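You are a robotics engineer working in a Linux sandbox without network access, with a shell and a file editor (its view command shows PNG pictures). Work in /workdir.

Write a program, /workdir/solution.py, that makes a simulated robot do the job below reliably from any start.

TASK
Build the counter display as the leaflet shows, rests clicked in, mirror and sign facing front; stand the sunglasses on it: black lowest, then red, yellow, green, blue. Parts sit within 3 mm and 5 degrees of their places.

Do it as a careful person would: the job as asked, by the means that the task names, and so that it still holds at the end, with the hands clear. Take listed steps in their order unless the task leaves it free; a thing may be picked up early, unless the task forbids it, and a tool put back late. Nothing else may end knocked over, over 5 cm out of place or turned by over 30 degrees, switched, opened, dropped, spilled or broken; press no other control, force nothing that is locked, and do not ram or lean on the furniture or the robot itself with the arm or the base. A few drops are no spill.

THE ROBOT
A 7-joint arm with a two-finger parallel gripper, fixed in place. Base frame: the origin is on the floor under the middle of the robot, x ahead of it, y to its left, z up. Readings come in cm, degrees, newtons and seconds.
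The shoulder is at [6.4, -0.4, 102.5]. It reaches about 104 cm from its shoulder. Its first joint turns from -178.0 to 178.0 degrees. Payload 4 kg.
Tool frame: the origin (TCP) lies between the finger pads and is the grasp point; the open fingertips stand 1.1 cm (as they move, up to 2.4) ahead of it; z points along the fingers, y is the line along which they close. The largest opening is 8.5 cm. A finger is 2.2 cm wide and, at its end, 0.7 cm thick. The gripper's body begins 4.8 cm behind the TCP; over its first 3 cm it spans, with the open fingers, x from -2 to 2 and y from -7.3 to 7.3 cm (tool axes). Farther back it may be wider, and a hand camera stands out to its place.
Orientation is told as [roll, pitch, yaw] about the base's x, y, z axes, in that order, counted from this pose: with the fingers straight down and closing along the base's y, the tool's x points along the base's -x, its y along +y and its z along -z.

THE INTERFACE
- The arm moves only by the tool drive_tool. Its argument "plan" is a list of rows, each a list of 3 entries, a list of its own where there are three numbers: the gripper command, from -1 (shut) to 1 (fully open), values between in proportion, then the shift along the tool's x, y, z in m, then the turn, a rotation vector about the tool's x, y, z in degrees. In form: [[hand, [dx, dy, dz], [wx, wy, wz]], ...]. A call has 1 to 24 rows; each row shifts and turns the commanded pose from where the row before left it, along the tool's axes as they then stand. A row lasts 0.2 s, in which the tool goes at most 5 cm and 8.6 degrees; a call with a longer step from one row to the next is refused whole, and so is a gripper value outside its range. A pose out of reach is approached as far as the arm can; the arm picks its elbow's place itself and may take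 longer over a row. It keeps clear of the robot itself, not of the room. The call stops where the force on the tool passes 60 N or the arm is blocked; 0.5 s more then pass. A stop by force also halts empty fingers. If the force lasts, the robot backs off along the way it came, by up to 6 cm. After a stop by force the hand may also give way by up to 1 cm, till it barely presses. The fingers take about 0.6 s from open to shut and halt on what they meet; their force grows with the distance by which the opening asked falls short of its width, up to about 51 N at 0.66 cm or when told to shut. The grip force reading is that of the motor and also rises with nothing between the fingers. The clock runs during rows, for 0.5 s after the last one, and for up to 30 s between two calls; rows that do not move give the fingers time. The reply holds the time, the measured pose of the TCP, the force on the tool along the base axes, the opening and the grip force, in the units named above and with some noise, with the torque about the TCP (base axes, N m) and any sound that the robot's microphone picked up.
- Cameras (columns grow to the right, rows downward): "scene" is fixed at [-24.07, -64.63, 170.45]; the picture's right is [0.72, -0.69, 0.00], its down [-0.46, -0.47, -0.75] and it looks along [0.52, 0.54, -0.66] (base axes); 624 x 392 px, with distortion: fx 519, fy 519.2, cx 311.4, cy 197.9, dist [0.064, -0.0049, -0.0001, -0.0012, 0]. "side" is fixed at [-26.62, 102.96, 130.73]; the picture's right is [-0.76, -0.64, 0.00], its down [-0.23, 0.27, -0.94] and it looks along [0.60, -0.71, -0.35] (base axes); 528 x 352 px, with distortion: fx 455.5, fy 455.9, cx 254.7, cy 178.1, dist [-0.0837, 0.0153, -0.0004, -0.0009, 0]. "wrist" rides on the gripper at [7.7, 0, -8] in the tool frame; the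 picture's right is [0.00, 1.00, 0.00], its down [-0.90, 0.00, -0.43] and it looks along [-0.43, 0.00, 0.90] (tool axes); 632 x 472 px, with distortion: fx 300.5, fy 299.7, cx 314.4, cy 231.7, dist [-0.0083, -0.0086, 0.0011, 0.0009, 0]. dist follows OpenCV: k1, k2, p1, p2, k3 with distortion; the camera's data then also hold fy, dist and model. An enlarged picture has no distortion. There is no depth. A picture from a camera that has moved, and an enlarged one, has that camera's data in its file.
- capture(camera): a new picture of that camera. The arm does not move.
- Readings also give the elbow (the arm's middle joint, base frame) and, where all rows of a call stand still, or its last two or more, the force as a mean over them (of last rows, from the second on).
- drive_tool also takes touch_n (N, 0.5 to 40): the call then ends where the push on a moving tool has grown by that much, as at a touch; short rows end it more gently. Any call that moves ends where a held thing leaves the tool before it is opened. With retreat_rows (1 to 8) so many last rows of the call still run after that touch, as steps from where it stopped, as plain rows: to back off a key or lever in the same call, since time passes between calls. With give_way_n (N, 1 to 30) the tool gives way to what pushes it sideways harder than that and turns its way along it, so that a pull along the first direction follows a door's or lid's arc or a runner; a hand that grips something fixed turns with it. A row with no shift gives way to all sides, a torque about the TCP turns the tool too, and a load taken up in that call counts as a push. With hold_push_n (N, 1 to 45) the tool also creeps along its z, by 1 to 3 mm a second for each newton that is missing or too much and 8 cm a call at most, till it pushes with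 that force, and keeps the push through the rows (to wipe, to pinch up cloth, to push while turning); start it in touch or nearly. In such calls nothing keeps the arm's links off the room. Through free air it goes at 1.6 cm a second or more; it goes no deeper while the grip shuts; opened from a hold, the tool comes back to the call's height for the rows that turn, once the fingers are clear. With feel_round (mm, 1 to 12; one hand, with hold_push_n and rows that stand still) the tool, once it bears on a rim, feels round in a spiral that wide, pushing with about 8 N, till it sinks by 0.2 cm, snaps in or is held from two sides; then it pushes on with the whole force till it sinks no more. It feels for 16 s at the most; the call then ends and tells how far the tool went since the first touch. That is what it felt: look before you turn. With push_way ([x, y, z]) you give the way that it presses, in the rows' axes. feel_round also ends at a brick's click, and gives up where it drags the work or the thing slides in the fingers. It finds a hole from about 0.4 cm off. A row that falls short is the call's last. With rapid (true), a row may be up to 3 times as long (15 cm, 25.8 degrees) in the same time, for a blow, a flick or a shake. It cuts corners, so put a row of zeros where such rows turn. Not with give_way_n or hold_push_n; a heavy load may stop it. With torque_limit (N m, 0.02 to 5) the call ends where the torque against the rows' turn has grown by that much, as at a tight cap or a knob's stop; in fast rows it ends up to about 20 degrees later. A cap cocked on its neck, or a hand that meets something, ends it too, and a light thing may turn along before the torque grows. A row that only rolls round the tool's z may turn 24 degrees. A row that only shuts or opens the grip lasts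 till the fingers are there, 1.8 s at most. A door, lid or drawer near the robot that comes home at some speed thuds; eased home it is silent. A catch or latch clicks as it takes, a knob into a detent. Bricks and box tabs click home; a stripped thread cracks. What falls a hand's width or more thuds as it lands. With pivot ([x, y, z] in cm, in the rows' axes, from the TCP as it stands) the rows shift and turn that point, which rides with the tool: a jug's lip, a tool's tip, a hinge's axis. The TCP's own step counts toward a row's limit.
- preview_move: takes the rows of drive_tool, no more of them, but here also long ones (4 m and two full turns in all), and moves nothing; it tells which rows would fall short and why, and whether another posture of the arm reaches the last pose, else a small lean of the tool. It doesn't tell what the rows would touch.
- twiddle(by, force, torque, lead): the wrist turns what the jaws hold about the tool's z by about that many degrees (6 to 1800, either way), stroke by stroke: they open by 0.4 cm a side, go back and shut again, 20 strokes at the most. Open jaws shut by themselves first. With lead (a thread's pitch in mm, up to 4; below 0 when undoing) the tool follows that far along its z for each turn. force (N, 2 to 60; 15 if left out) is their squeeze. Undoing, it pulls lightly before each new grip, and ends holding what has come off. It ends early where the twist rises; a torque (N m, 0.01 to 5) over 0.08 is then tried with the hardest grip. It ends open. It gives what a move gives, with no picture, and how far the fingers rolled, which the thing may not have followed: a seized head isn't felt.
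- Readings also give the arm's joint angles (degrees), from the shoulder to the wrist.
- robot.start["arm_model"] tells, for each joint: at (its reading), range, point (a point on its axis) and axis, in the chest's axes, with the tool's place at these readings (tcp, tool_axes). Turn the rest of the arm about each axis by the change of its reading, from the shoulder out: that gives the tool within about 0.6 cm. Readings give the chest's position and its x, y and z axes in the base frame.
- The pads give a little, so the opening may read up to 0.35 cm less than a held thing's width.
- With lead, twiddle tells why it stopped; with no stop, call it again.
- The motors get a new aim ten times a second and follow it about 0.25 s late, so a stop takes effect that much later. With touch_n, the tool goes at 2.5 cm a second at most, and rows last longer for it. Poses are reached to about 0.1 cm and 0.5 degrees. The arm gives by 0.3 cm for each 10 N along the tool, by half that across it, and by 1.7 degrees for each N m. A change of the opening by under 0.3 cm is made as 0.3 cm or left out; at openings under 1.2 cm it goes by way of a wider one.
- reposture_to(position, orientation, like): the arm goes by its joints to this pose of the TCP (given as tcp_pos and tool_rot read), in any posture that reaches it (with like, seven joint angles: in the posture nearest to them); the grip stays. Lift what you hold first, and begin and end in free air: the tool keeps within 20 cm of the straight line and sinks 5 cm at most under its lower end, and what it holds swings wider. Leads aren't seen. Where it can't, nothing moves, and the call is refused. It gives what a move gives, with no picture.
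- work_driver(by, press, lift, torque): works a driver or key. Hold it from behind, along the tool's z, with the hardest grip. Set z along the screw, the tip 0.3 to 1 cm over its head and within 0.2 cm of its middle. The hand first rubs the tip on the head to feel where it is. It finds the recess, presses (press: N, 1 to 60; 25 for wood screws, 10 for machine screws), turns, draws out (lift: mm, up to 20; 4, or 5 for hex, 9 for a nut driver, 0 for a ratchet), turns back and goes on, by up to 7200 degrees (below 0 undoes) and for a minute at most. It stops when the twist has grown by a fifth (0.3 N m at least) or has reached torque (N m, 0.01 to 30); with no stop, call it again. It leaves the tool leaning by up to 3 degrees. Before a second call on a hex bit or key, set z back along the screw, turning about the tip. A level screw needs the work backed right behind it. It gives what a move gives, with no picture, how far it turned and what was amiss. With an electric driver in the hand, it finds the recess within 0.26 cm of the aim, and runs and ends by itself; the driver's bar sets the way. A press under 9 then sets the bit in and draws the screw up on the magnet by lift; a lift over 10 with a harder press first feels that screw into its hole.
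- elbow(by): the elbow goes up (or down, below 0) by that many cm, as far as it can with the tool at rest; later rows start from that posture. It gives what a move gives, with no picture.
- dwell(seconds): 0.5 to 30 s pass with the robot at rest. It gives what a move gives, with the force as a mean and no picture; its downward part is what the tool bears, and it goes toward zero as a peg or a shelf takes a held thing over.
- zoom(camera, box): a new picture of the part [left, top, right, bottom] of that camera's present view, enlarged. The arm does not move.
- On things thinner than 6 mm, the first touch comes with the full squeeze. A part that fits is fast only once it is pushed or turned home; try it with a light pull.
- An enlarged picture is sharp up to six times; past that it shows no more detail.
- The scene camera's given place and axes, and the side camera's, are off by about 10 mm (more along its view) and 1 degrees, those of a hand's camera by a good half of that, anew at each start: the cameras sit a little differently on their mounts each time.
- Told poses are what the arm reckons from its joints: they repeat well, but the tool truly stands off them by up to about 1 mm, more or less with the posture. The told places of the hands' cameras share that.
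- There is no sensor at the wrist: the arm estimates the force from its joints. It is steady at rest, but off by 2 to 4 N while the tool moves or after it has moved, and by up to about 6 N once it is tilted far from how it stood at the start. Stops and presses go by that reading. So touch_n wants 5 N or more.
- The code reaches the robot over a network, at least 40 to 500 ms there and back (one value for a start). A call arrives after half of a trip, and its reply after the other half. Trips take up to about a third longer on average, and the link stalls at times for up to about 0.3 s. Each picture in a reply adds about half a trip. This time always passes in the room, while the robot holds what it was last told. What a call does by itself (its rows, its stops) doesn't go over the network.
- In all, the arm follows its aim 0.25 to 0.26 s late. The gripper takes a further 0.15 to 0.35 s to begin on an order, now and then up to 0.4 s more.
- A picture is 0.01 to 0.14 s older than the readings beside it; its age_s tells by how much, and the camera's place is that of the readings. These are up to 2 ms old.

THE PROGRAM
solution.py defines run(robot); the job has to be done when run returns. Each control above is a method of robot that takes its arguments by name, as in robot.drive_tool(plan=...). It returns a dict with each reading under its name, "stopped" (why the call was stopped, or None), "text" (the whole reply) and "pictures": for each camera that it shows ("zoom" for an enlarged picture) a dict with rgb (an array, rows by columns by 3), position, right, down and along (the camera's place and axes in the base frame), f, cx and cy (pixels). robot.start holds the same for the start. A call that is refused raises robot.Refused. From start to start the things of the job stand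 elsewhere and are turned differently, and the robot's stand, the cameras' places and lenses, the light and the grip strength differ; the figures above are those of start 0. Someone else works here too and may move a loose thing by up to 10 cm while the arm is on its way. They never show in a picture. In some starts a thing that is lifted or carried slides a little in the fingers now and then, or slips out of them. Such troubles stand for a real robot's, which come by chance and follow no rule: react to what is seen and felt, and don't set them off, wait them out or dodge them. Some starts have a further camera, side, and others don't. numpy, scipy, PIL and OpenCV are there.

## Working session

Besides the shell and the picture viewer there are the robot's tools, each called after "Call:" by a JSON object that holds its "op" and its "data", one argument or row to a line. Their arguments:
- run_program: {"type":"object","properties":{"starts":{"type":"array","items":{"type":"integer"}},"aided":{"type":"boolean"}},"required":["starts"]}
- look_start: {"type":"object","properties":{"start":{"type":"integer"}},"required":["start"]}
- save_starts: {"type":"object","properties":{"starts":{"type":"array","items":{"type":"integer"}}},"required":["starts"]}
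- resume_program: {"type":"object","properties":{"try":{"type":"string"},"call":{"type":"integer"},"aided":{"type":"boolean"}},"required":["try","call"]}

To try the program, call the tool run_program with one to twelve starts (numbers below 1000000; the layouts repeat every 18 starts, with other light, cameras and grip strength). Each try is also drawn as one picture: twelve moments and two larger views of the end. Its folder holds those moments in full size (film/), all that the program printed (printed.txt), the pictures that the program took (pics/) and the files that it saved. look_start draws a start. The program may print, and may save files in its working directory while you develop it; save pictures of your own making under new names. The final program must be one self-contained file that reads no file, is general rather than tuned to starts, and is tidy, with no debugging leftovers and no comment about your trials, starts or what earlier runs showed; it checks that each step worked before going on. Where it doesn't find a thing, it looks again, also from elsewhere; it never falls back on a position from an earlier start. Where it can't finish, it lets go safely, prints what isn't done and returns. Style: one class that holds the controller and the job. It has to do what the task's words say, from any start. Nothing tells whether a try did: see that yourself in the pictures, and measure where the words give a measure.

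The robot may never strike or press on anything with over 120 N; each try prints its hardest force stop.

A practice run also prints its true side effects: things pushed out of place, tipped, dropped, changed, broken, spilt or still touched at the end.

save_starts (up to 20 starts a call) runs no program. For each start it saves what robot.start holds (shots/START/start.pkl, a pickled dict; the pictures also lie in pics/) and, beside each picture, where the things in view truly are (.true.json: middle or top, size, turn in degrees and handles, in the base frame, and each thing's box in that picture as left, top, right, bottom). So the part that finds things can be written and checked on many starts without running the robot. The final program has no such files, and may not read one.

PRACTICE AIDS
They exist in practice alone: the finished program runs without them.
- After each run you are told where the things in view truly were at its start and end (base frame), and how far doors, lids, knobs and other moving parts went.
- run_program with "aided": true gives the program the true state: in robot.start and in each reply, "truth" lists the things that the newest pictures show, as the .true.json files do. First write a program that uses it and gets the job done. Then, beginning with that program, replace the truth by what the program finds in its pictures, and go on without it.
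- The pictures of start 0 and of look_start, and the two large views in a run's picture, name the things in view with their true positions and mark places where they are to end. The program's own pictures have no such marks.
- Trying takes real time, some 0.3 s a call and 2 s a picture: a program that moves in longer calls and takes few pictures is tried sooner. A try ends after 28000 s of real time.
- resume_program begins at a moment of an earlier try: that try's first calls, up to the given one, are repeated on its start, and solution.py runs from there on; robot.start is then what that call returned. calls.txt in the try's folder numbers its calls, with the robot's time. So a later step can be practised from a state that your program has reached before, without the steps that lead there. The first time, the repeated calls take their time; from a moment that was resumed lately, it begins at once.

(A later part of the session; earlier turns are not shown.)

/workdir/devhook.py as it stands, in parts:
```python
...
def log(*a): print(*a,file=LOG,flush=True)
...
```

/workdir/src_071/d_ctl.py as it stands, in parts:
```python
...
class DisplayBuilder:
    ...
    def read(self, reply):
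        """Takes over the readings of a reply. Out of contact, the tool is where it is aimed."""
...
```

Call:
{"op": "run_program", "data": {
  "starts": [89,90,91,92,94,95,97,98,99,100,101,103]
}}

```text
start 89: the program ran to its end; ended at 1078 s after 625 calls; force stops 0; side effects: none; picture: runs/071_start89/film.png
truly, at the start (base frame, cm): stepped side middle [60.1, 31.2, 84.3], turned -90.0 degrees; stepped side middle [60.1, 3.8, 84.3], turned -90.0 degrees; display shelf middle [44.8, 45.5, 75.6], turned -90.0 degrees; black display sunglasses middle [63.1, -7.7, 77.3], turned -90.0 degrees; display shelf middle [50.8, 45.5, 75.6], turned -90.0 degrees; red display sunglasses middle [45.1, -7.7, 77.3], turned -90.0 degrees; display shelf middle [56.8, 45.5, 75.6], turned -90.0 degrees; yellow display sunglasses middle [69.1, -7.7, 77.3], turned -90.0 degrees; display shelf middle [62.8, 45.5, 75.6], turned -90.0 degrees; green display sunglasses middle [51.1, -7.7, 77.3], turned -90.0 degrees; display shelf middle [68.8, 45.5, 75.6], turned -90.0 degrees; blue display sunglasses middle [57.1, -7.7, 77.3], turned -90.0 degrees; display mirror middle [74.8, -11.0, 80.5], turned -90.0 degrees; name sign middle [74.8, 45.5, 76.7], turned -90.0 degrees; nose rest middle [45.3, -20.5, 77.6], turned -90.0 degrees; nose rest middle [51.3, -20.5, 77.6], turned -90.0 degrees
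truly, at the end (base frame, cm): stepped side middle [61.2, 25.7, 84.7], turned -90.0 degrees; stepped side middle [61.2, 9.3, 84.7], turned -90.0 degrees; display shelf middle [60.2, 17.5, 84.4], turned -90.0 degrees; black display sunglasses middle [50.2, 17.5, 81.4], turned -89.0 degrees; display shelf middle [50.6, 17.6, 78.8], turned -90.0 degrees; red display sunglasses middle [55.0, 17.5, 84.2], turned -89.0 degrees; display shelf middle [55.4, 17.5, 81.6], turned -90.0 degrees; yellow display sunglasses middle [59.8, 17.6, 87.0], turned -90.0 degrees; display shelf middle [65.0, 17.5, 87.2], turned -90.0 degrees; green display sunglasses middle [64.5, 17.5, 89.8], turned -89.0 degrees; display shelf middle [69.8, 17.5, 90.0], turned -90.0 degrees; blue display sunglasses middle [69.4, 17.5, 92.6], turned -89.0 degrees; display mirror middle [73.2, 17.5, 95.8], turned -90.0 degrees; name sign middle [47.1, 17.5, 77.1], turned -90.0 degrees; nose rest middle [50.5, 17.6, 80.8], turned -90.0 degrees; nose rest middle [55.3, 17.5, 83.6], turned -91.0 degrees
notes SLIP shelf t254 real 1738

start 90: the program ran to its end; ended at 730 s after 525 calls; force stops 0; side effects: none; picture: runs/071_start90/film.png
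truly, at the start (base frame, cm): stepped side middle [50.1, 21.2, 84.3], turned -90.0 degrees; stepped side middle [50.1, -6.2, 84.3], turned -90.0 degrees; display shelf middle [34.8, 35.5, 75.6], turned -90.0 degrees; black display sunglasses middle [53.1, -17.7, 77.3], turned -90.0 degrees; display shelf middle [40.8, 35.5, 75.6], turned -90.0 degrees; red display sunglasses middle [35.1, -17.7, 77.3], turned -90.0 degrees; display shelf middle [46.8, 35.5, 75.6], turned -90.0 degrees; yellow display sunglasses middle [59.1, -17.7, 77.3], turned -90.0 degrees; display shelf middle [52.8, 35.5, 75.6], turned -90.0 degrees; green display sunglasses middle [41.1, -17.7, 77.3], turned -90.0 degrees; display shelf middle [58.8, 35.5, 75.6], turned -90.0 degrees; blue display sunglasses middle [47.1, -17.7, 77.3], turned -90.0 degrees; display mirror middle [64.8, -21.0, 80.5], turned -90.0 degrees; name sign middle [64.8, 35.5, 76.7], turned -90.0 degrees; nose rest middle [35.3, -30.5, 77.6], turned -90.0 degrees; nose rest middle [41.3, -30.5, 77.6], turned -90.0 degrees
truly, at the end (base frame, cm): stepped side middle [51.2, 15.8, 84.7], turned -90.0 degrees; stepped side middle [51.2, -0.6, 84.7], turned -90.0 degrees; display shelf middle [40.6, 7.6, 78.8], turned -90.0 degrees; black display sunglasses middle [40.2, 7.5, 81.4], turned -90.0 degrees; display shelf middle [45.4, 7.6, 81.6], turned -90.0 degrees; red display sunglasses middle [45.0, 7.5, 84.2], turned -90.0 degrees; display shelf middle [50.2, 7.6, 84.4], turned -90.0 degrees; yellow display sunglasses middle [49.8, 7.5, 87.0], turned -90.0 degrees; display shelf middle [55.0, 7.6, 87.2], turned -90.0 degrees; green display sunglasses middle [54.6, 7.6, 89.8], turned -90.0 degrees; display shelf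 middle [59.8, 7.5, 90.0], turned -90.0 degrees; blue display sunglasses middle [59.4, 7.5, 92.6], turned -89.0 degrees; display mirror middle [63.2, 7.6, 95.8], turned -90.0 degrees; name sign middle [37.1, 7.5, 77.1], turned -90.0 degrees; nose rest middle [40.5, 7.6, 80.8], turned -90.0 degrees; nose rest middle [45.3, 7.6, 83.6], turned -90.0 degrees
notes  real 1333

start 91: the program ran to its end; ended at 945 s after 601 calls; force stops 0; side effects: none; picture: runs/071_start91/film.png
truly, at the start (base frame, cm): stepped side middle [55.1, 26.2, 84.3], turned -90.0 degrees; stepped side middle [55.1, -1.2, 84.3], turned -90.0 degrees; display shelf middle [39.8, 40.5, 75.6], turned -90.0 degrees; black display sunglasses middle [58.1, -12.7, 77.3], turned -90.0 degrees; display shelf middle [45.8, 40.5, 75.6], turned -90.0 degrees; red display sunglasses middle [40.1, -12.7, 77.3], turned -90.0 degrees; display shelf middle [51.8, 40.5, 75.6], turned -90.0 degrees; yellow display sunglasses middle [64.1, -12.7, 77.3], turned -90.0 degrees; display shelf middle [57.8, 40.5, 75.6], turned -90.0 degrees; green display sunglasses middle [46.1, -12.7, 77.3], turned -90.0 degrees; display shelf middle [65.1, 43.6, 75.6], turned 93.0 degrees; blue display sunglasses middle [52.1, -12.7, 77.3], turned -90.0 degrees; display mirror middle [69.8, -16.0, 80.5], turned -90.0 degrees; name sign middle [69.8, 40.5, 76.7], turned -90.0 degrees; nose rest middle [40.3, -25.5, 77.6], turned -90.0 degrees; nose rest middle [46.3, -25.5, 77.6], turned -90.0 degrees
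truly, at the end (base frame, cm): stepped side middle [56.2, 20.7, 84.7], turned -90.0 degrees; stepped side middle [56.2, 4.3, 84.7], turned -90.0 degrees; display shelf middle [45.6, 12.5, 78.8], turned -90.0 degrees; black display sunglasses middle [45.1, 12.5, 81.4], turned -91.0 degrees; display shelf middle [50.4, 12.5, 81.6], turned -90.0 degrees; red display sunglasses middle [50.0, 12.5, 84.2], turned -89.0 degrees; display shelf middle [55.2, 12.5, 84.4], turned -90.0 degrees; yellow display sunglasses middle [54.8, 12.5, 87.0], turned -90.0 degrees; display shelf middle [60.0, 12.5, 87.2], turned -90.0 degrees; green display sunglasses middle [59.5, 12.4, 89.8], turned -89.0 degrees; display shelf middle [64.8, 12.5, 90.0], turned -90.0 degrees; blue display sunglasses middle [64.4, 12.5, 92.6], turned -90.0 degrees; display mirror middle [68.2, 12.5, 95.8], turned -90.0 degrees; name sign middle [42.1, 12.5, 77.1], turned -90.0 degrees; nose rest middle [45.5, 12.5, 80.8], turned -90.0 degrees; nose rest middle [50.3, 12.5, 83.6], turned -90.0 degrees
notes unseated glasses 1 False t938 real 1539

start 92: the program ran to its end; ended at 925 s after 617 calls; force stops 0; side effects: none; picture: runs/071_start92/film.png
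truly, at the start (base frame, cm): stepped side middle [50.1, 16.2, 84.3], turned -90.0 degrees; stepped side middle [50.1, -11.2, 84.3], turned -90.0 degrees; display shelf middle [34.8, 30.5, 75.6], turned -90.0 degrees; black display sunglasses middle [53.1, -22.7, 77.3], turned -90.0 degrees; display shelf middle [40.8, 30.5, 75.6], turned -90.0 degrees; red display sunglasses middle [35.1, -22.7, 77.3], turned -90.0 degrees; display shelf middle [46.8, 30.5, 75.6], turned -90.0 degrees; yellow display sunglasses middle [59.1, -22.7, 77.3], turned -90.0 degrees; display shelf middle [52.8, 30.5, 75.6], turned -90.0 degrees; green display sunglasses middle [41.1, -22.7, 77.3], turned -90.0 degrees; display shelf middle [58.8, 30.5, 75.6], turned -90.0 degrees; blue display sunglasses middle [47.1, -22.7, 77.3], turned -90.0 degrees; display mirror middle [64.8, -26.0, 80.5], turned -90.0 degrees; name sign middle [64.8, 30.5, 76.7], turned -90.0 degrees; nose rest middle [35.3, -35.5, 77.6], turned -90.0 degrees; nose rest middle [41.3, -35.5, 77.6], turned -90.0 degrees
truly, at the end (base frame, cm): stepped side middle [51.2, 10.7, 84.7], turned -90.0 degrees; stepped side middle [51.2, -5.7, 84.7], turned -90.0 degrees; display shelf middle [40.7, 2.5, 78.8], turned -90.0 degrees; black display sunglasses middle [40.2, 2.5, 81.4], turned -90.0 degrees; display shelf middle [50.2, 2.5, 84.4], turned -90.0 degrees; red display sunglasses middle [45.0, 2.5, 84.2], turned -90.0 degrees; display shelf middle [45.4, 2.5, 81.6], turned -90.0 degrees; yellow display sunglasses middle [49.7, 2.5, 87.0], turned -90.0 degrees; display shelf middle [55.0, 2.5, 87.2], turned -90.0 degrees; green display sunglasses middle [54.6, 2.5, 89.8], turned -90.0 degrees; display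 shelf middle [59.9, 2.5, 90.0], turned -90.0 degrees; blue display sunglasses middle [59.4, 2.5, 92.6], turned -89.0 degrees; display mirror middle [63.2, 2.5, 95.8], turned -90.0 degrees; name sign middle [37.1, 2.5, 77.1], turned -90.0 degrees; nose rest middle [40.6, 2.5, 80.8], turned -90.0 degrees; nose rest middle [45.3, 2.5, 83.6], turned -90.0 degrees
notes noclick t469 real 1571

start 94: the program ran to its end; ended at 925 s after 605 calls; force stops 0; side effects: none; picture: runs/071_start94/film.png
truly, at the start (base frame, cm): stepped side middle [50.1, 26.2, 84.3], turned -90.0 degrees; stepped side middle [50.1, -1.2, 84.3], turned -90.0 degrees; display shelf middle [34.8, 40.5, 75.6], turned -90.0 degrees; black display sunglasses middle [53.1, -12.7, 77.3], turned -90.0 degrees; display shelf middle [40.8, 40.5, 75.6], turned -90.0 degrees; red display sunglasses middle [35.1, -12.7, 77.3], turned -90.0 degrees; display shelf middle [46.8, 40.5, 75.6], turned -90.0 degrees; yellow display sunglasses middle [59.1, -12.7, 77.3], turned -90.0 degrees; display shelf middle [52.8, 40.5, 75.6], turned -90.0 degrees; green display sunglasses middle [41.1, -12.7, 77.3], turned -90.0 degrees; display shelf middle [58.8, 40.5, 75.6], turned -90.0 degrees; blue display sunglasses middle [47.1, -12.7, 77.3], turned -90.0 degrees; display mirror middle [64.8, -16.0, 80.5], turned -90.0 degrees; name sign middle [64.8, 40.5, 76.7], turned -90.0 degrees; nose rest middle [35.3, -25.5, 77.6], turned -90.0 degrees; nose rest middle [41.3, -25.5, 77.6], turned -90.0 degrees
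truly, at the end (base frame, cm): stepped side middle [51.2, 20.8, 84.7], turned -90.0 degrees; stepped side middle [51.2, 4.4, 84.7], turned -90.0 degrees; display shelf middle [45.4, 12.6, 81.6], turned -90.0 degrees; black display sunglasses middle [40.1, 12.5, 81.4], turned -90.0 degrees; display shelf middle [50.2, 12.6, 84.4], turned -90.0 degrees; red display sunglasses middle [45.0, 12.5, 84.2], turned -90.0 degrees; display shelf middle [40.6, 12.6, 78.8], turned -90.0 degrees; yellow display sunglasses middle [49.8, 12.6, 87.0], turned -90.0 degrees; display shelf middle [55.0, 12.6, 87.2], turned -90.0 degrees; green display sunglasses middle [54.5, 12.5, 89.8], turned -89.0 degrees; display shelf middle [59.8, 12.6, 90.0], turned -90.0 degrees; blue display sunglasses middle [59.4, 12.6, 92.6], turned -89.0 degrees; display mirror middle [63.2, 12.6, 95.8], turned -90.0 degrees; name sign middle [37.1, 12.5, 77.1], turned -90.0 degrees; nose rest middle [40.5, 12.6, 80.8], turned -90.0 degrees; nose rest middle [45.3, 12.6, 83.6], turned -90.0 degrees
notes SLIP shelf t244 | nopick shelf t263 real 1556

start 95: the program ran to its end; ended at 916 s after 563 calls; force stops 0; side effects: none; picture: runs/071_start95/film.png
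truly, at the start (base frame, cm): stepped side middle [60.1, 26.2, 84.3], turned -90.0 degrees; stepped side middle [60.1, -1.2, 84.3], turned -90.0 degrees; display shelf middle [44.8, 40.5, 75.6], turned -90.0 degrees; black display sunglasses middle [63.1, -12.7, 77.3], turned -90.0 degrees; display shelf middle [50.8, 40.5, 75.6], turned -90.0 degrees; red display sunglasses middle [45.1, -12.7, 77.3], turned -90.0 degrees; display shelf middle [56.8, 40.5, 75.6], turned -90.0 degrees; yellow display sunglasses middle [69.1, -12.7, 77.3], turned -90.0 degrees; display shelf middle [62.8, 40.5, 75.6], turned -90.0 degrees; green display sunglasses middle [51.1, -12.7, 77.3], turned -90.0 degrees; display shelf middle [68.8, 40.5, 75.6], turned -90.0 degrees; blue display sunglasses middle [57.1, -12.7, 77.3], turned -90.0 degrees; display mirror middle [74.8, -16.0, 80.5], turned -90.0 degrees; name sign middle [74.8, 40.5, 76.7], turned -90.0 degrees; nose rest middle [45.3, -25.5, 77.6], turned -90.0 degrees; nose rest middle [51.3, -25.5, 77.6], turned -90.0 degrees
truly, at the end (base frame, cm): stepped side middle [61.1, 20.8, 84.7], turned -90.0 degrees; stepped side middle [61.1, 4.4, 84.7], turned -90.0 degrees; display shelf middle [50.6, 12.6, 78.8], turned -90.0 degrees; black display sunglasses middle [50.1, 12.5, 81.4], turned -90.0 degrees; display shelf middle [55.4, 12.6, 81.6], turned -90.0 degrees; red display sunglasses middle [54.9, 12.5, 84.2], turned -90.0 degrees; display shelf middle [65.0, 12.6, 87.2], turned -90.0 degrees; yellow display sunglasses middle [59.7, 12.5, 87.0], turned -89.0 degrees; display shelf middle [60.2, 12.6, 84.4], turned -90.0 degrees; green display sunglasses middle [64.5, 12.5, 89.8], turned -89.0 degrees; display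 shelf middle [69.8, 12.5, 90.0], turned -90.0 degrees; blue display sunglasses middle [69.3, 12.6, 92.6], turned -89.0 degrees; display mirror middle [73.1, 12.6, 95.8], turned -90.0 degrees; name sign middle [47.1, 12.6, 77.1], turned -90.0 degrees; nose rest middle [50.5, 12.6, 80.8], turned -90.0 degrees; nose rest middle [55.3, 12.6, 83.6], turned -90.0 degrees
notes  real 1496

start 97: the program ran to its end; ended at 978 s after 564 calls; force stops 0; side effects: none; picture: runs/071_start97/film.png
truly, at the start (base frame, cm): stepped side middle [45.1, 31.2, 84.3], turned -90.0 degrees; stepped side middle [45.1, 3.8, 84.3], turned -90.0 degrees; display shelf middle [29.5, 47.7, 75.6], turned 89.0 degrees; black display sunglasses middle [48.1, -7.7, 77.3], turned -90.0 degrees; display shelf middle [35.8, 45.5, 75.6], turned -90.0 degrees; red display sunglasses middle [30.1, -7.7, 77.3], turned -90.0 degrees; display shelf middle [41.8, 45.5, 75.6], turned -90.0 degrees; yellow display sunglasses middle [54.1, -7.7, 77.3], turned -90.0 degrees; display shelf middle [49.0, 47.6, 75.6], turned -93.0 degrees; green display sunglasses middle [36.1, -7.7, 77.3], turned -90.0 degrees; display shelf middle [54.9, 46.0, 75.6], turned -89.0 degrees; blue display sunglasses middle [42.1, -7.7, 77.3], turned -90.0 degrees; display mirror middle [59.8, -11.0, 80.5], turned -90.0 degrees; name sign middle [59.8, 45.5, 76.7], turned -90.0 degrees; nose rest middle [30.3, -20.5, 77.6], turned -90.0 degrees; nose rest middle [36.3, -20.5, 77.6], turned -90.0 degrees
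truly, at the end (base frame, cm): stepped side middle [45.9, 25.8, 84.7], turned -89.0 degrees; stepped side middle [46.1, 9.4, 84.7], turned -89.0 degrees; display shelf middle [40.2, 17.5, 81.6], turned -89.0 degrees; black display sunglasses middle [35.0, 17.3, 81.4], turned -89.0 degrees; display shelf middle [45.1, 17.5, 84.4], turned -89.0 degrees; red display sunglasses middle [39.8, 17.5, 84.2], turned -89.0 degrees; display shelf middle [35.4, 17.5, 78.8], turned -89.0 degrees; yellow display sunglasses middle [44.6, 17.5, 87.0], turned -89.0 degrees; display shelf middle [49.9, 17.6, 87.2], turned -89.0 degrees; green display sunglasses middle [49.4, 17.5, 89.8], turned -88.0 degrees; display shelf middle [54.6, 17.7, 90.0], turned -89.0 degrees; blue display sunglasses middle [54.1, 17.7, 92.6], turned -88.0 degrees; display mirror middle [58.0, 17.7, 95.8], turned -89.0 degrees; name sign middle [31.9, 17.4, 77.1], turned -89.0 degrees; nose rest middle [35.3, 17.5, 80.8], turned -89.0 degrees; nose rest middle [40.1, 17.5, 83.6], turned -89.0 degrees
notes noclick t657 | unseated sign 0 False t971 real 1776

start 98: the program ran to its end; ended at 1184 s after 592 calls; force stops 0; side effects: none; picture: runs/071_start98/film.png
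truly, at the start (base frame, cm): stepped side middle [60.1, 21.2, 84.3], turned -90.0 degrees; stepped side middle [60.1, -6.2, 84.3], turned -90.0 degrees; display shelf middle [41.9, 34.1, 75.3], turned -89.0 degrees; black display sunglasses middle [63.1, -17.7, 77.3], turned -90.0 degrees; display shelf middle [49.6, 32.8, 75.6], turned 79.0 degrees; red display sunglasses middle [45.1, -17.7, 77.3], turned -90.0 degrees; display shelf middle [56.8, 35.5, 75.6], turned -90.0 degrees; yellow display sunglasses middle [69.1, -17.7, 77.3], turned -90.0 degrees; display shelf middle [62.8, 35.5, 75.6], turned -90.0 degrees; green display sunglasses middle [51.1, -17.7, 77.3], turned -90.0 degrees; display shelf middle [68.8, 35.5, 75.6], turned -90.0 degrees; blue display sunglasses middle [57.1, -17.7, 77.3], turned -90.0 degrees; display mirror middle [74.8, -21.0, 80.5], turned -90.0 degrees; name sign middle [74.8, 35.5, 76.7], turned -90.0 degrees; nose rest middle [45.3, -30.5, 77.6], turned -90.0 degrees; nose rest middle [51.3, -30.5, 77.6], turned -90.0 degrees
truly, at the end (base frame, cm): stepped side middle [61.1, 15.8, 84.7], turned -90.0 degrees; stepped side middle [61.1, -0.6, 84.7], turned -90.0 degrees; display shelf middle [69.7, 7.7, 90.0], turned -90.0 degrees; black display sunglasses middle [50.1, 7.6, 81.4], turned -90.0 degrees; display shelf middle [50.5, 7.6, 78.8], turned -90.0 degrees; red display sunglasses middle [54.9, 7.6, 84.2], turned -90.0 degrees; display shelf middle [55.3, 7.7, 81.6], turned -90.0 degrees; yellow display sunglasses middle [59.7, 7.6, 87.0], turned -90.0 degrees; display shelf middle [60.1, 7.7, 84.4], turned -90.0 degrees; green display sunglasses middle [64.5, 7.7, 89.8], turned -90.0 degrees; display shelf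 middle [64.9, 7.7, 87.2], turned -90.0 degrees; blue display sunglasses middle [69.2, 7.7, 92.6], turned -89.0 degrees; display mirror middle [73.1, 7.7, 95.8], turned -90.0 degrees; name sign middle [47.0, 7.6, 77.1], turned -90.0 degrees; nose rest middle [50.4, 7.6, 80.8], turned -89.0 degrees; nose rest middle [55.2, 7.7, 83.6], turned -90.0 degrees
notes nopick shelf t367 real 1927

start 99: the program ran to its end; ended at 979 s after 639 calls; force stops 0; side effects: none; picture: runs/071_start99/film.png
truly, at the start (base frame, cm): stepped side middle [60.1, 26.2, 84.3], turned -90.0 degrees; stepped side middle [60.1, -1.2, 84.3], turned -90.0 degrees; display shelf middle [44.8, 40.5, 75.6], turned -90.0 degrees; black display sunglasses middle [63.1, -12.7, 77.3], turned -90.0 degrees; display shelf middle [50.8, 40.5, 75.6], turned -90.0 degrees; red display sunglasses middle [45.1, -12.7, 77.3], turned -90.0 degrees; display shelf middle [56.0, 38.1, 75.6], turned -87.0 degrees; yellow display sunglasses middle [69.1, -12.7, 77.3], turned -90.0 degrees; display shelf middle [62.8, 40.5, 75.6], turned -90.0 degrees; green display sunglasses middle [51.1, -12.7, 77.3], turned -90.0 degrees; display shelf middle [68.8, 40.5, 75.6], turned -90.0 degrees; blue display sunglasses middle [57.1, -12.7, 77.3], turned -90.0 degrees; display mirror middle [74.8, -16.0, 80.5], turned -90.0 degrees; name sign middle [74.8, 40.5, 76.7], turned -90.0 degrees; nose rest middle [45.3, -25.5, 77.6], turned -90.0 degrees; nose rest middle [51.3, -25.5, 77.6], turned -90.0 degrees
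truly, at the end (base frame, cm): stepped side middle [61.2, 20.8, 84.7], turned -90.0 degrees; stepped side middle [61.2, 4.4, 84.7], turned -90.0 degrees; display shelf middle [50.7, 12.6, 78.8], turned -90.0 degrees; black display sunglasses middle [50.3, 12.4, 81.4], turned -89.0 degrees; display shelf middle [69.8, 12.5, 90.0], turned -90.0 degrees; red display sunglasses middle [55.1, 12.3, 84.2], turned -90.0 degrees; display shelf middle [65.0, 12.6, 87.2], turned -90.0 degrees; yellow display sunglasses middle [59.9, 12.5, 87.0], turned -90.0 degrees; display shelf middle [55.5, 12.6, 81.6], turned -90.0 degrees; green display sunglasses middle [64.7, 12.6, 89.8], turned -91.0 degrees; display shelf middle [60.3, 12.6, 84.4], turned -90.0 degrees; blue display sunglasses middle [69.4, 12.5, 92.6], turned -88.0 degrees; display mirror middle [73.2, 12.6, 95.8], turned -90.0 degrees; name sign middle [47.2, 12.5, 77.1], turned -90.0 degrees; nose rest middle [50.6, 12.6, 80.8], turned -90.0 degrees; nose rest middle [55.4, 12.6, 83.6], turned -90.0 degrees
notes SLIP shelf t239 | noclick t490 | unseated glasses 1 False t969 real 1680

start 100: the program ran to its end; ended at 877 s after 548 calls; force stops 0; side effects: none; picture: runs/071_start100/film.png
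truly, at the start (base frame, cm): stepped side middle [55.1, 26.2, 84.3], turned -90.0 degrees; stepped side middle [55.1, -1.2, 84.3], turned -90.0 degrees; display shelf middle [38.7, 34.7, 75.6], turned 86.0 degrees; black display sunglasses middle [58.1, -12.7, 77.3], turned -90.0 degrees; display shelf middle [45.8, 40.5, 75.6], turned -90.0 degrees; red display sunglasses middle [40.1, -12.7, 77.3], turned -90.0 degrees; display shelf middle [51.8, 40.5, 75.6], turned -90.0 degrees; yellow display sunglasses middle [64.1, -12.7, 77.3], turned -90.0 degrees; display shelf middle [57.8, 40.5, 75.6], turned -90.0 degrees; green display sunglasses middle [46.1, -12.7, 77.3], turned -90.0 degrees; display shelf middle [63.8, 40.5, 75.6], turned -90.0 degrees; blue display sunglasses middle [52.1, -12.7, 77.3], turned -90.0 degrees; display mirror middle [69.8, -16.0, 80.5], turned -90.0 degrees; name sign middle [69.8, 40.5, 76.7], turned -90.0 degrees; nose rest middle [40.3, -25.5, 77.6], turned -90.0 degrees; nose rest middle [46.3, -25.5, 77.6], turned -90.0 degrees
truly, at the end (base frame, cm): stepped side middle [56.2, 20.8, 84.7], turned -90.0 degrees; stepped side middle [56.2, 4.4, 84.7], turned -90.0 degrees; display shelf middle [55.2, 12.6, 84.4], turned -90.0 degrees; black display sunglasses middle [45.1, 12.5, 81.4], turned -90.0 degrees; display shelf middle [45.5, 12.6, 78.8], turned -90.0 degrees; red display sunglasses middle [49.9, 12.5, 84.2], turned -89.0 degrees; display shelf middle [50.3, 12.5, 81.6], turned -90.0 degrees; yellow display sunglasses middle [54.8, 12.5, 87.0], turned -90.0 degrees; display shelf middle [60.0, 12.6, 87.2], turned -90.0 degrees; green display sunglasses middle [59.6, 12.6, 89.8], turned -89.0 degrees; display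 shelf middle [64.8, 12.6, 90.0], turned -90.0 degrees; blue display sunglasses middle [64.3, 12.7, 92.6], turned -89.0 degrees; display mirror middle [68.2, 12.5, 95.8], turned -90.0 degrees; name sign middle [42.1, 12.5, 77.1], turned -90.0 degrees; nose rest middle [45.4, 12.6, 80.8], turned -90.0 degrees; nose rest middle [50.2, 12.5, 83.6], turned -90.0 degrees
notes  real 1521

start 101: the program ran to its end; ended at 1294 s after 706 calls; force stops 0; side effects: none; picture: runs/071_start101/film.png
truly, at the start (base frame, cm): stepped side middle [50.1, 16.2, 84.3], turned -90.0 degrees; stepped side middle [50.1, -11.2, 84.3], turned -90.0 degrees; display shelf middle [34.8, 30.5, 75.6], turned -90.0 degrees; black display sunglasses middle [53.1, -22.7, 77.3], turned -90.0 degrees; display shelf middle [40.8, 30.5, 75.6], turned -90.0 degrees; red display sunglasses middle [35.1, -22.7, 77.3], turned -90.0 degrees; display shelf middle [46.8, 30.5, 75.6], turned -90.0 degrees; yellow display sunglasses middle [59.1, -22.7, 77.3], turned -90.0 degrees; display shelf middle [52.8, 30.5, 75.6], turned -90.0 degrees; green display sunglasses middle [41.1, -22.7, 77.3], turned -90.0 degrees; display shelf middle [58.2, 36.5, 75.6], turned 91.0 degrees; blue display sunglasses middle [47.1, -22.7, 77.3], turned -90.0 degrees; display mirror middle [64.8, -26.0, 80.5], turned -90.0 degrees; name sign middle [64.8, 30.5, 76.7], turned -90.0 degrees; nose rest middle [37.5, -37.4, 75.9], turned -71.0 degrees; nose rest middle [41.3, -35.5, 77.6], turned -90.0 degrees
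truly, at the end (base frame, cm): stepped side middle [51.0, 11.9, 84.7], turned -90.0 degrees; stepped side middle [51.1, -4.5, 84.7], turned -90.0 degrees; display shelf middle [54.8, 3.8, 87.2], turned -90.0 degrees; black display sunglasses middle [40.1, 3.6, 81.4], turned -89.0 degrees; display shelf middle [59.7, 3.8, 90.0], turned -89.0 degrees; red display sunglasses middle [44.8, 3.7, 84.2], turned -89.0 degrees; display shelf middle [40.5, 3.7, 78.8], turned -90.0 degrees; yellow display sunglasses middle [49.7, 3.7, 87.0], turned -89.0 degrees; display shelf middle [45.2, 3.7, 81.6], turned -90.0 degrees; green display sunglasses middle [54.4, 3.8, 89.8], turned -89.0 degrees; display shelf middle [50.1, 3.7, 84.4], turned -90.0 degrees; blue display sunglasses middle [59.2, 3.8, 92.6], turned -88.0 degrees; display mirror middle [63.1, 3.8, 95.8], turned -90.0 degrees; name sign middle [37.0, 3.6, 77.1], turned -90.0 degrees; nose rest middle [59.6, 3.8, 92.0], turned -90.0 degrees; nose rest middle [54.7, 3.8, 89.2], turned -90.0 degrees
notes unseated side 1 False t193 | unseated side 1 False t214 | nopick shelf t274 | nopick shelf t388 | SLIP shelf t535 | SLIP glasses t1146 | nopick glasses t1172 real 2008

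start 103: the program ran to its end; ended at 882 s after 558 calls; force stops 0; side effects: none; picture: runs/071_start103/film.png
truly, at the start (base frame, cm): stepped side middle [65.1, 21.2, 84.3], turned -90.0 degrees; stepped side middle [65.1, -6.2, 84.3], turned -90.0 degrees; display shelf middle [49.8, 35.5, 75.6], turned -90.0 degrees; black display sunglasses middle [68.1, -17.7, 77.3], turned -90.0 degrees; display shelf middle [55.8, 35.5, 75.6], turned -90.0 degrees; red display sunglasses middle [50.1, -17.7, 77.3], turned -90.0 degrees; display shelf middle [60.9, 32.3, 75.6], turned -87.0 degrees; yellow display sunglasses middle [74.1, -17.7, 77.3], turned -90.0 degrees; display shelf middle [67.8, 35.5, 75.6], turned -90.0 degrees; green display sunglasses middle [56.1, -17.7, 77.3], turned -90.0 degrees; display shelf middle [73.8, 35.5, 75.6], turned -90.0 degrees; blue display sunglasses middle [62.1, -17.7, 77.3], turned -90.0 degrees; display mirror middle [79.8, -21.0, 80.5], turned -90.0 degrees; name sign middle [79.8, 35.5, 76.7], turned -90.0 degrees; nose rest middle [50.3, -30.5, 77.6], turned -90.0 degrees; nose rest middle [56.3, -30.5, 77.6], turned -90.0 degrees
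truly, at the end (base frame, cm): stepped side middle [66.3, 15.8, 84.7], turned -90.0 degrees; stepped side middle [66.3, -0.6, 84.7], turned -90.0 degrees; display shelf middle [55.7, 7.6, 78.8], turned -90.0 degrees; black display sunglasses middle [55.3, 7.5, 81.4], turned -90.0 degrees; display shelf middle [70.1, 7.6, 87.2], turned -90.0 degrees; red display sunglasses middle [60.1, 7.5, 84.2], turned -89.0 degrees; display shelf middle [65.3, 7.5, 84.4], turned -90.0 degrees; yellow display sunglasses middle [64.9, 7.6, 87.0], turned -89.0 degrees; display shelf middle [60.5, 7.6, 81.6], turned -90.0 degrees; green display sunglasses middle [69.6, 7.5, 89.8], turned -90.0 degrees; display shelf middle [74.9, 7.5, 90.0], turned -90.0 degrees; blue display sunglasses middle [74.5, 7.5, 92.6], turned -89.0 degrees; display mirror middle [78.3, 7.6, 95.8], turned -90.0 degrees; name sign middle [52.2, 7.5, 77.1], turned -90.0 degrees; nose rest middle [55.6, 7.6, 80.8], turned -90.0 degrees; nose rest middle [60.4, 7.6, 83.6], turned -90.0 degrees
notes nopick shelf t204 real 1520
```

```bash
cd /workdir; awk '/MOVE .*glasses 0/{f=1} /MOVE .*glasses 2/{f=0} f' runs/071_start99/log.txt | grep "seen\|seated\|lower" | cut -c1-120; tail -22 runs/071_start99/log.txt | grep seated; echo; awk '/MOVE .*side 1/{f=1} /MOVE .*shelf 0/{f=0} f' runs/071_start101/log.txt | grep -v "^   v[0-9]\|   far " | cut -c1-150
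```

```text
   seen glasses True 0.62/0.23 470 [-0.01 0.10 0.00 | 0.1 -0.4 -1.1] 
   lowered left -0.01 F [-0.4  0.   1.4] lat [-0.   -0.01]
   seated True 0.55/0.42 725 [0.07 -0.21 -0.01 | -0.4 0.9 -0.3] 
   seen glasses True 0.60/0.36 467 [0.03 0.00 0.02 | 0.1 -0.5 0.0] 
   seated True 0.58/0.39 725 [0.24 -0.08 -0.00 | -0.2 -1.5 0.1] 
   seen glasses True 0.66/0.31 468 [0.06 0.04 0.03 | 0.1 -0.8 -0.0] 
   lowered left -0.01 F [-1.1 -1.9  5.6] lat [ 0.01 -0.  ]
   seated True 0.62/0.46 731 [0.13 -0.17 0.00 | -0.1 -0.1 -0.2] 
   seen glasses True 0.66/0.39 470 [0.06 -0.03 0.02 | 0.1 -0.9 0.0] 
   seated True 0.63/0.44 738 [0.34 -0.11 0.04 | 0.2 -3.8 -0.3] 
   seated True 0.56/0.38 740 [0.01 0.00 0.06 | -0.7 1.7 0.8] 
   seated True 0.71/0.62 154 [0.06 -0.00 0.04 | -0.0 0.3 -0.0] 
   seated True 0.58/0.52 461 [0.08 -0.03 0.05 | 0.0 -0.4 0.1] 
   seated True 0.58/0.36 433 [0.12 -0.04 0.08 | 0.2 -0.1 0.3] 
   seated False 0.60/0.27 470 [0.10 -0.24 0.16 | -0.1 -1.3 0.4] 
   seated True 0.60/0.35 741 [0.24 0.04 0.04 | 0.6 -2.6 -0.1] 
   seated True 0.62/0.36 492 [0.16 -0.15 0.03 | -0.0 -1.3 -0.1] 
   seated True 0.58/0.34 524 [0.29 0.01 0.03 | 0.6 -3.5 -0.8] 
   seated True 0.52/0.39 591 [-0.06 -0.00 0.23 | -0.0 1.6 0.5] 

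MOVE t130 c49 side 1 from [-0.18 -13.71 0.15 | 0.0 0.1 -0.1] grip 0.6 [4.31 0.   9.69] dir [ 0.34  0.   -0.94] cam [-1.  0. -0.] tilts 0 0 cost 2.2 
   seen side True 0.72/0.59 218 [0.04 0.05 -0.00 | -0.1 0.0 -0.0] 
   picked True w 0.59 F [-0.7 -0.4  4.1]
   disp True 0.28 284 [0.27 1.00 0.07 | 0.0 0.0 -1.0]
   held True 0.37/0.12 0.46/0.24 559  [-0.13 -0.01 -0.81 | -0.6 0.4 -0.3] 
   disp True 0.64 225 [-0.14 -0.04 0.04 | 0.0 0.0 1.0]
   held True 0.46/0.25 0.77/0.70 553  [-0.02 -0.09 -1.25 | -0.6 0.2 0.3] 
   lowered left 0.73 F [-3.5  1.4  9.2] lat [-0.01 -0.06]
   disp True 0.70 359 [-0.35 0.21 -0.01 | 0.0 0.0 0.2]
   seated False 0.41/0.38 563 [0.37 0.03 0.88 | 1.4 -1.3 -0.2] 
   seated False 0.75/0.69 778 [0.76 0.03 0.56 | 3.6 -2.6 0.1] 
MOVE t214 c88 side 1 from [1.47 -7.02 1.16 | 3.6 -2.6 0.3] grip 0.6 [4.31 0.   9.69] dir [ 0.34  0.   -0.94] cam [-1.  0. -0.] tilts 0 0 cost 2.5 
   seen side True 0.72/0.55 223 [0.04 0.04 0.01 | 0.1 0.0 -0.1] 
   picked True w 0.59 F [-0.2  0.8 -0.9]
   disp True 0.78 235 [-0.08 0.04 0.04 | 0.0 0.0 -0.1]
   held True 0.69/0.60 0.70/0.62 560  [-0.07 0.12 -0.02 | 0.1 -0.1 -0.1] 
   disp True 0.66 260 [0.15 0.03 -0.01 | 0.0 0.0 0.2]
   held True 0.73/0.65 0.73/0.67 564  [0.04 -0.01 0.04 | -0.1 0.1 0.1] 
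   lowered left -0.05 F [-1.4  1.6  3.8] lat [-0.02 -0.03]
   disp True 0.76 361 [-0.02 -0.04 -0.05 | 0.0 0.0 -0.0]
   seated True 0.74/0.69 532 [-0.04 0.02 -0.05 | -0.1 0.0 0.1] 
```

```bash
cd /workdir && grep "MOVE .*glasses [012]" runs/071_start99/log.txt | cut -c1-30; python - <<'EOT'
import re
L=open('runs/071_start99/moves.txt').read().splitlines()
m=[int(x) for x in re.findall(r'MOVE t\d+ c(\d+) glasses [012]',open('runs/071_start99/log.txt').read())]
for l in L:
    n=int(l.split()[0])
    if m[1]-22<n<m[1] or m[2]-22<n<m[2]: print(l[:110])
EOT
```

```text
MOVE t715 c464 glasses 0 from 
MOVE t764 c500 glasses 1 from 
MOVE t812 c535 glasses 2 from 
480 drive_ 2 touch_n t739.8 [50.19, 8.81, 86.7] [-1.7, 1.2, 89.9] F [-1.5, -1.2, -0.8] w 1.27 
481 drive_ 2 t740.8 [50.17, 8.83, 86.62] [-2.5, 1.2, 90.4] F [-1.6, -1.0, -0.8] w 1.27 
482 drive_ 2 t741.8 [50.19, 8.82, 86.6] [-2.1, 0.9, 89.9] F [-1.0, -0.8, -1.5] w 1.27 
483 drive_ 10 touch_n t744.5 [50.17, 8.8, 84.21] [-1.9, 0.9, 90.0] F [-1.4, -0.8, -0.1] w 1.27 stopped in row 
484 drive_ 2 t746.0 [50.17, 8.8, 84.21] [-1.9, 0.9, 90.1] F [-1.2, -1.0, -0.4] w 2.88 
485 drive_ 8 touch_n t748.9 [50.05, 8.85, 89.18] [-1.9, 0.9, 90.1] F [-1.7, -1.8, -0.5] w 2.88 
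489 drive_ 2 t751.9 [50.4, 8.71, 89.68] [-0.8, -0.2, 89.6] F [-1.2, -1.0, -0.5] w 2.88 
491 drive_ 8 touch_n t755.3 [50.46, 8.63, 84.24] [-1.2, 0.1, 89.6] F [-0.2, -2.2, 0.1] w 2.88 
492 drive_ 2 t756.3 [50.46, 8.62, 84.15] [-1.6, -0.2, 90.1] F [-1.1, -1.2, 0.8] w 2.88 
493 drive_ 2 t757.4 [50.56, 8.68, 84.19] [-1.2, 0.2, 89.6] F [-0.1, -0.6, 0.3] w 2.88 
494 drive_ 2 t758.8 [50.53, 8.7, 84.26] [-1.1, 0.1, 89.7] F [-1.9, -1.1, 2.0] w 1.27 
495 drive_ 2 t759.9 [50.51, 8.76, 84.25] [-1.2, 0.1, 89.7] F [-2.0, -2.4, 3.0] w 1.27 
496 drive_ 2 t761.1 [50.57, 8.83, 84.14] [-1.2, 0.1, 89.7] F [-1.1, -1.4, 0.6] w 2.88 
497 drive_ 8 touch_n t764.0 [50.5, 8.81, 89.16] [-1.2, 0.1, 89.7] F [-2.2, -1.8, -1.3] w 2.88 
516 drive_ 2 touch_n t787.9 [54.97, 8.82, 89.41] [-3.1, 1.6, 90.9] F [-1.4, -1.3, 0.2] w 1.33 
517 drive_ 10 touch_n t790.6 [54.98, 8.84, 86.96] [-3.3, 0.9, 90.9] F [-2.5, -3.2, 5.8] w 1.27 
518 drive_ 2 t791.6 [55.0, 8.81, 87.0] [-3.1, 1.2, 90.9] F [-2.6, -2.8, 3.3] w 1.27 
519 drive_ 2 t793.1 [54.95, 8.9, 86.88] [-3.1, 1.2, 90.9] F [-2.0, -1.0, 0.4] w 2.88 
520 drive_ 8 touch_n t796.0 [54.69, 8.93, 91.9] [-3.2, 1.2, 90.9] F [-1.2, -2.4, 0.0] w 2.88 
524 drive_ 2 t799.1 [55.01, 8.73, 92.44] [-2.1, 0.1, 89.9] F [-1.4, -0.9, 1.1] w 2.88 
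526 drive_ 8 touch_n t802.5 [55.22, 8.61, 86.94] [-2.9, 0.1, 89.9] F [-2.7, -1.8, -0.3] w 2.88 
527 drive_ 2 t803.5 [55.25, 8.59, 87.07] [-3.3, -0.2, 89.9] F [-2.2, -2.0, -0.4] w 2.88 
528 drive_ 2 t804.5 [55.32, 8.66, 86.94] [-3.3, -0.2, 89.9] F [-1.4, -1.5, -0.4] w 2.88 
529 drive_ 2 t806.2 [55.27, 8.68, 87.03] [-3.3, -0.3, 89.9] F [-1.8, -1.7, 2.0] w 1.27 
530 drive_ 2 t807.2 [55.27, 8.79, 87.03] [-3.3, -0.2, 89.9] F [-1.6, -2.3, 2.6] w 1.27 
531 drive_ 2 t808.7 [55.2, 8.86, 86.94] [-3.3, -0.2, 89.9] F [-1.2, -0.7, -0.5] w 2.88 
532 drive_ 8 touch_n t811.7 [54.98, 8.83, 91.99] [-3.3, -0.3, 89.9] F [-1.1, -1.7, 1.0] w 2.88 
```

```bash
cd /workdir && grep -n "def " src/e_job.py && grep -n "def centre" -A70 src/e_job.py
```

```text
1:    def look_from(self, target, extent, distance, heading, lean, earlier=()):
16:    def look_round(self, spot, extent, distance):
23:    def overview(self):
30:    def outline(self, thing, pose):
33:    def look_at(self, part, *poses, margin=1.5, camera=None):
37:    def steadied(self, view, play, reach, *without):
45:    def far_views(self, part, *poses):
53:    def set_kit(self, base, tray):
61:    def find_base(self):
77:    def learn_colour(self, views):
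83:    def align(self, views, things, reaches, rise, tries=1):
97:    def feel_base(self):
111:    def set_up_camera(self, camera):
126:    def survey(self):
151:    def sighting(self, views, part, pose, play, reach=0.5):
157:    def borne_out(self, part, found, least=0.33):
160:    def refit(self, views, part, pose, reach=0.5):
167:    def recognise(self, views, part, poses, reach=0.5, least=0.33):
175:    def in_view(self, views, part, pose):
181:    def free_homes(self, part):
187:    def lose(self, part):
195:    def take_stock(self, views, least=0.42):
211:    def reconsider(self, views, part):
222:    def find_parts(self, views):
241:    def clear_doubt(self):
252:    def leaning(self, views, part, poses):
256:    def improved(self, views, part, found):
271:    def search(self, views, missing):
296:    def credible(self, views, part, found):
306:    def adopt(self, views, missing, finds, least):
315:    def settled(self, views, part, found):
328:    def right_way_round(self, views, part, pose):
331:        def teal_in_front(pose):
344:    def track_group(self, views, members):
363:    def track_display(self, view, hosts, without):
371:    def track_held(self, views):
393:    def hosts(self, place):
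400:    def seat(self, place):
413:    def tool_for(self, part, pose, grip, tilt, placing):
421:    def righted(self, grip, tilt):
425:    def access(self, part, pose, tilts=(0,), placing=False):
455:    def stages(self, part):
480:    def blocked(self, place, part):
486:    def plan(self, part, place, staged):
512:    def in_the_way(self, part):
517:    def improvise(self, part):
525:    def candidates(self, place):
532:    def choose(self, place):
549:    def approach(self, move):
576:    def in_place(self, part):
583:    def pick(self, move):
601:    def draw_out(self, part):
604:        def pulled(aside, rise):
613:    def back_off(self, move):
619:    def hand_empty(self):
622:    def take_over(self, part, grip):
629:    def release(self, opening):
636:    def withdraw(self):
640:    def goal_of(self, move):
643:    def carry_pose(self, move, height):
648:    def height_left(self, move):
651:    def line_up(self, move, heights):
664:    def hover(self, move, aside=np.eye(4)):
672:    def touch_down(self, move, aside=np.eye(4)):
675:    def lower(self, move):
684:    def thread(self, move):
699:    def wipe(self, way, steps, enough):
702:        def ends():
716:    def press(self, free, limit):
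725:    def set_upright(self, move):
738:    def insert(self, move):
761:    def put_back(self, move):
771:    def carry_out(self, move):
787:    def way_out(self, part):
800:    def drag(self, part):
822:    def push_home(self, part):
836:    def seated(self, place, views, thorough=False):
856:    def check(self, place):
874:    def centre(self, place):
888:    def inspect(self):
897:    def open_places(self):
900:    def fill(self):
920:    def build(self):
931:    def finish(self):
940:    def report(self):
949:def run(robot):
874:    def centre(self, place):
875-        """Slides sunglasses that stand a little to one side into the middle of their shelf."""
876-        part, seat = self.built[place], self.seat(place)
877-        aside = apply(inverse(seat) @ part.pose, centre_of(part.shape))[1]
878-        move = self.plan(part, place, False) if abs(aside) > 0.14 else None
879-        if move and move.grip.final and move.pick_tilt < 3 and self.approach(move):
880-            self.set_opening(0.0)
881-            self.follow([shift(*-aside * seat[:3, 1]) @ self.aim], pace=0.3)
882-            self.set_opening(move.grip.width + move.grip.play)
883-            self.withdraw()
884-            self.check(place)
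885-
886-    # ------------------------------------------------------------------------ the job
887-
888-    def inspect(self):
889-        """Looks over the parts that stand loosely on the display: they may have been knocked since."""
890-        views = self.look_round(apply(self.base.pose, (0, 0, 12)), (15, 10, 12), 36)
891-        self.track_display(views[1], [], None)
892-        carriers = [host.place for place in self.built for host in self.hosts(place)]
893-        for place in [place for place in self.built if place[0] != "rest" and place not in carriers]:
894-            if not self.seated(place, views):
895-                self.check(place)
896-
897-    def open_places(self):
898-        return [place for place in PLACES if place not in self.built or not self.built[place].sits]
899-
900-    def fill(self):
901-        """Fills the open places in their order, with as many tries as it takes, within reason.
902-        Tells whether there is a part in each."""
903-        tries = dict.fromkeys(PLACES, 12)
904-        while True:
905-            if self.twisted():
906-                self.straighten()
907-            while self.doubt is not None:
908-                self.clear_doubt()
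909-            place = next((place for place in self.open_places() if tries[place] > 0 or place not in self.built), None)
910-            if place is None or tries[place] <= 0:
911-                return place is None
912-            move = self.choose(place)
913-            tries[place] -= 1 if move else 3
914-            if move is None:
915-                if not any(self.drag(part) for part in self.candidates(place)):
916-                    self.find_parts(self.overview())
917-            elif self.carry_out(move) and self.check(place) and place[0] == "glasses":
918-                self.centre(place)
919-
920-    def build(self):
921-        """Does the job, as far as it can be done."""
922-        if not any(self.survey() for _ in range(3)):
923-            return
924-        for _ in range(3):
925-            if not self.fill():
926-                return
927-            self.inspect()
928-            if not self.open_places():
929-                return
930-
931-    def finish(self):
932-        """Sets down what may still be in the hand, and draws the hand clear of the work."""
933-        if self.held:
934-            self.lift(self.tray.pose[2, 3] - self.tool[2, 3], pace=0.5, touch_n=7)
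935-            self.release(self.width + 0.85)
936-            self.withdraw()
937-        if self.tray.pose is not None:
938-            self.travel(self.eased(self.tray.pose @ shift(-8, 0, 40) @ turn("z", attitude(self.aim)[1]) @ DOWN))
939-
940-    def report(self):
941-        """Prints what isn't done."""
942-        for name, number in self.open_places():
943-            print(f"Not in place: {name} {number + 1}")
944-        for (name, number), part in self.built.items():
```

```bash
cd /workdir && cat ed.py build.sh && cat resume.py && du -sh runs && ls runs | tail -30
```

```text
def sub(f,a,b,n=1):
    f='/workdir/src/'+{'a':'a_geo','b':'b_parts','c':'c_vis','d':'d_ctl','e':'e_job'}[f]+'.py' if len(f)==1 else f
    s=open(f).read(); assert s.count(a)>=1,(f,a); open(f,'w').write(s.replace(a,b,n))
def between(f,a,b,new):
    f='/workdir/src/'+{'a':'a_geo','b':'b_parts','c':'c_vis','d':'d_ctl','e':'e_job'}[f]+'.py' if len(f)==1 else f
    s=open(f).read(); i=s.index(a); j=s.index(b,i+1); open(f,'w').write(s[:i]+new+s[j:])
#!/bin/bash
cd /workdir; cat src/a_geo.py src/b_parts.py src/c_vis.py src/d_ctl.py src/e_job.py "$@" > solution.py; python3 -c "import solution"

import glob
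def rdir(run): return glob.glob('/workdir/runs/%s'%run.replace('/','_start'))[0]
def restore(s,d):
    s.tray.pose,s.base.pose,s.room,s.opening=d['tray'],d['base'],d['room'],d['opening']
    for c in [s.wrist,*s.cameras.values()]:
        if c.name in d['cams']: c.mount,c.wood=d['cams'][c.name]
    s.built={}; s.held=None
    pool,s.parts=s.parts,[]
    for (n,c,pose,place,h),k in zip(d['parts'],d['clicked']):
        p=[q for q in pool if (q.name,q.colour)==(n,c) and all(q is not o for o in s.parts)][0]; s.parts.append(p)
        p.pose,p.place,p.clicked=pose,place,k
        if place: s.built[place]=p; p.sits=True
        if h: s.held=p; p.handled=True; p.pose=inverse(d['tool'])@pose
    return s

def resumed(robot,run,t):
    n=int(run.split('/')[1]); real=robot.start
    class R:
        start=pickle.load(open(f'/workdir/shots/{n}/start.pkl' if n<18 else rdir(run)+'/start.pkl','rb'))
        def __getattr__(s,k): return getattr(robot,k)
    s=Dev(R()); s.read(real); d=pickle.load(open(rdir(run)+'/s_%d.pkl'%t,'rb')); restore(s,d); s.robot.n=d['call']
    s.cameras={k:c for k,c in s.cameras.items() if k in d['cams']}
    return s
SHOTS=[]
def snap(s,part,label,cams=('side',),margin=3):
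    for c in cams:
        v=DisplayBuilder.__mro__[1].look(s,s.outline(part,s.pose_of(part)),margin,s.cameras.get(c))
        im=v.rgb[:,:,::-1].copy(); cv2.putText(im,label,(5,25),0,.8,(0,255,0),2); SHOTS.append(cv2.resize(im,(420,290),interpolation=cv2.INTER_AREA))
    ims=SHOTS+[SHOTS[0]*0]*(-len(SHOTS)%3)
    cv2.imwrite('sheet.png',np.vstack([np.hstack(ims[i:i+3]) for i in range(0,len(ims),3)]))
def guarded(f):
    def run(robot):
        global _run
        _run=f; _devrun(robot)
    return run
_devrun=run
5.6G	runs
064_start78
065_start78
066_start78
067_start79
067_start80
067_start81
067_start82
067_start83
067_start84
067_start85
067_start86
067_start87
067_start88
067_start93
067_start96
068_start88
069_start88
070_start88
071_start100
071_start101
071_start103
071_start89
071_start90
071_start91
071_start92
071_start94
071_start95
071_start97
071_start98
071_start99
```

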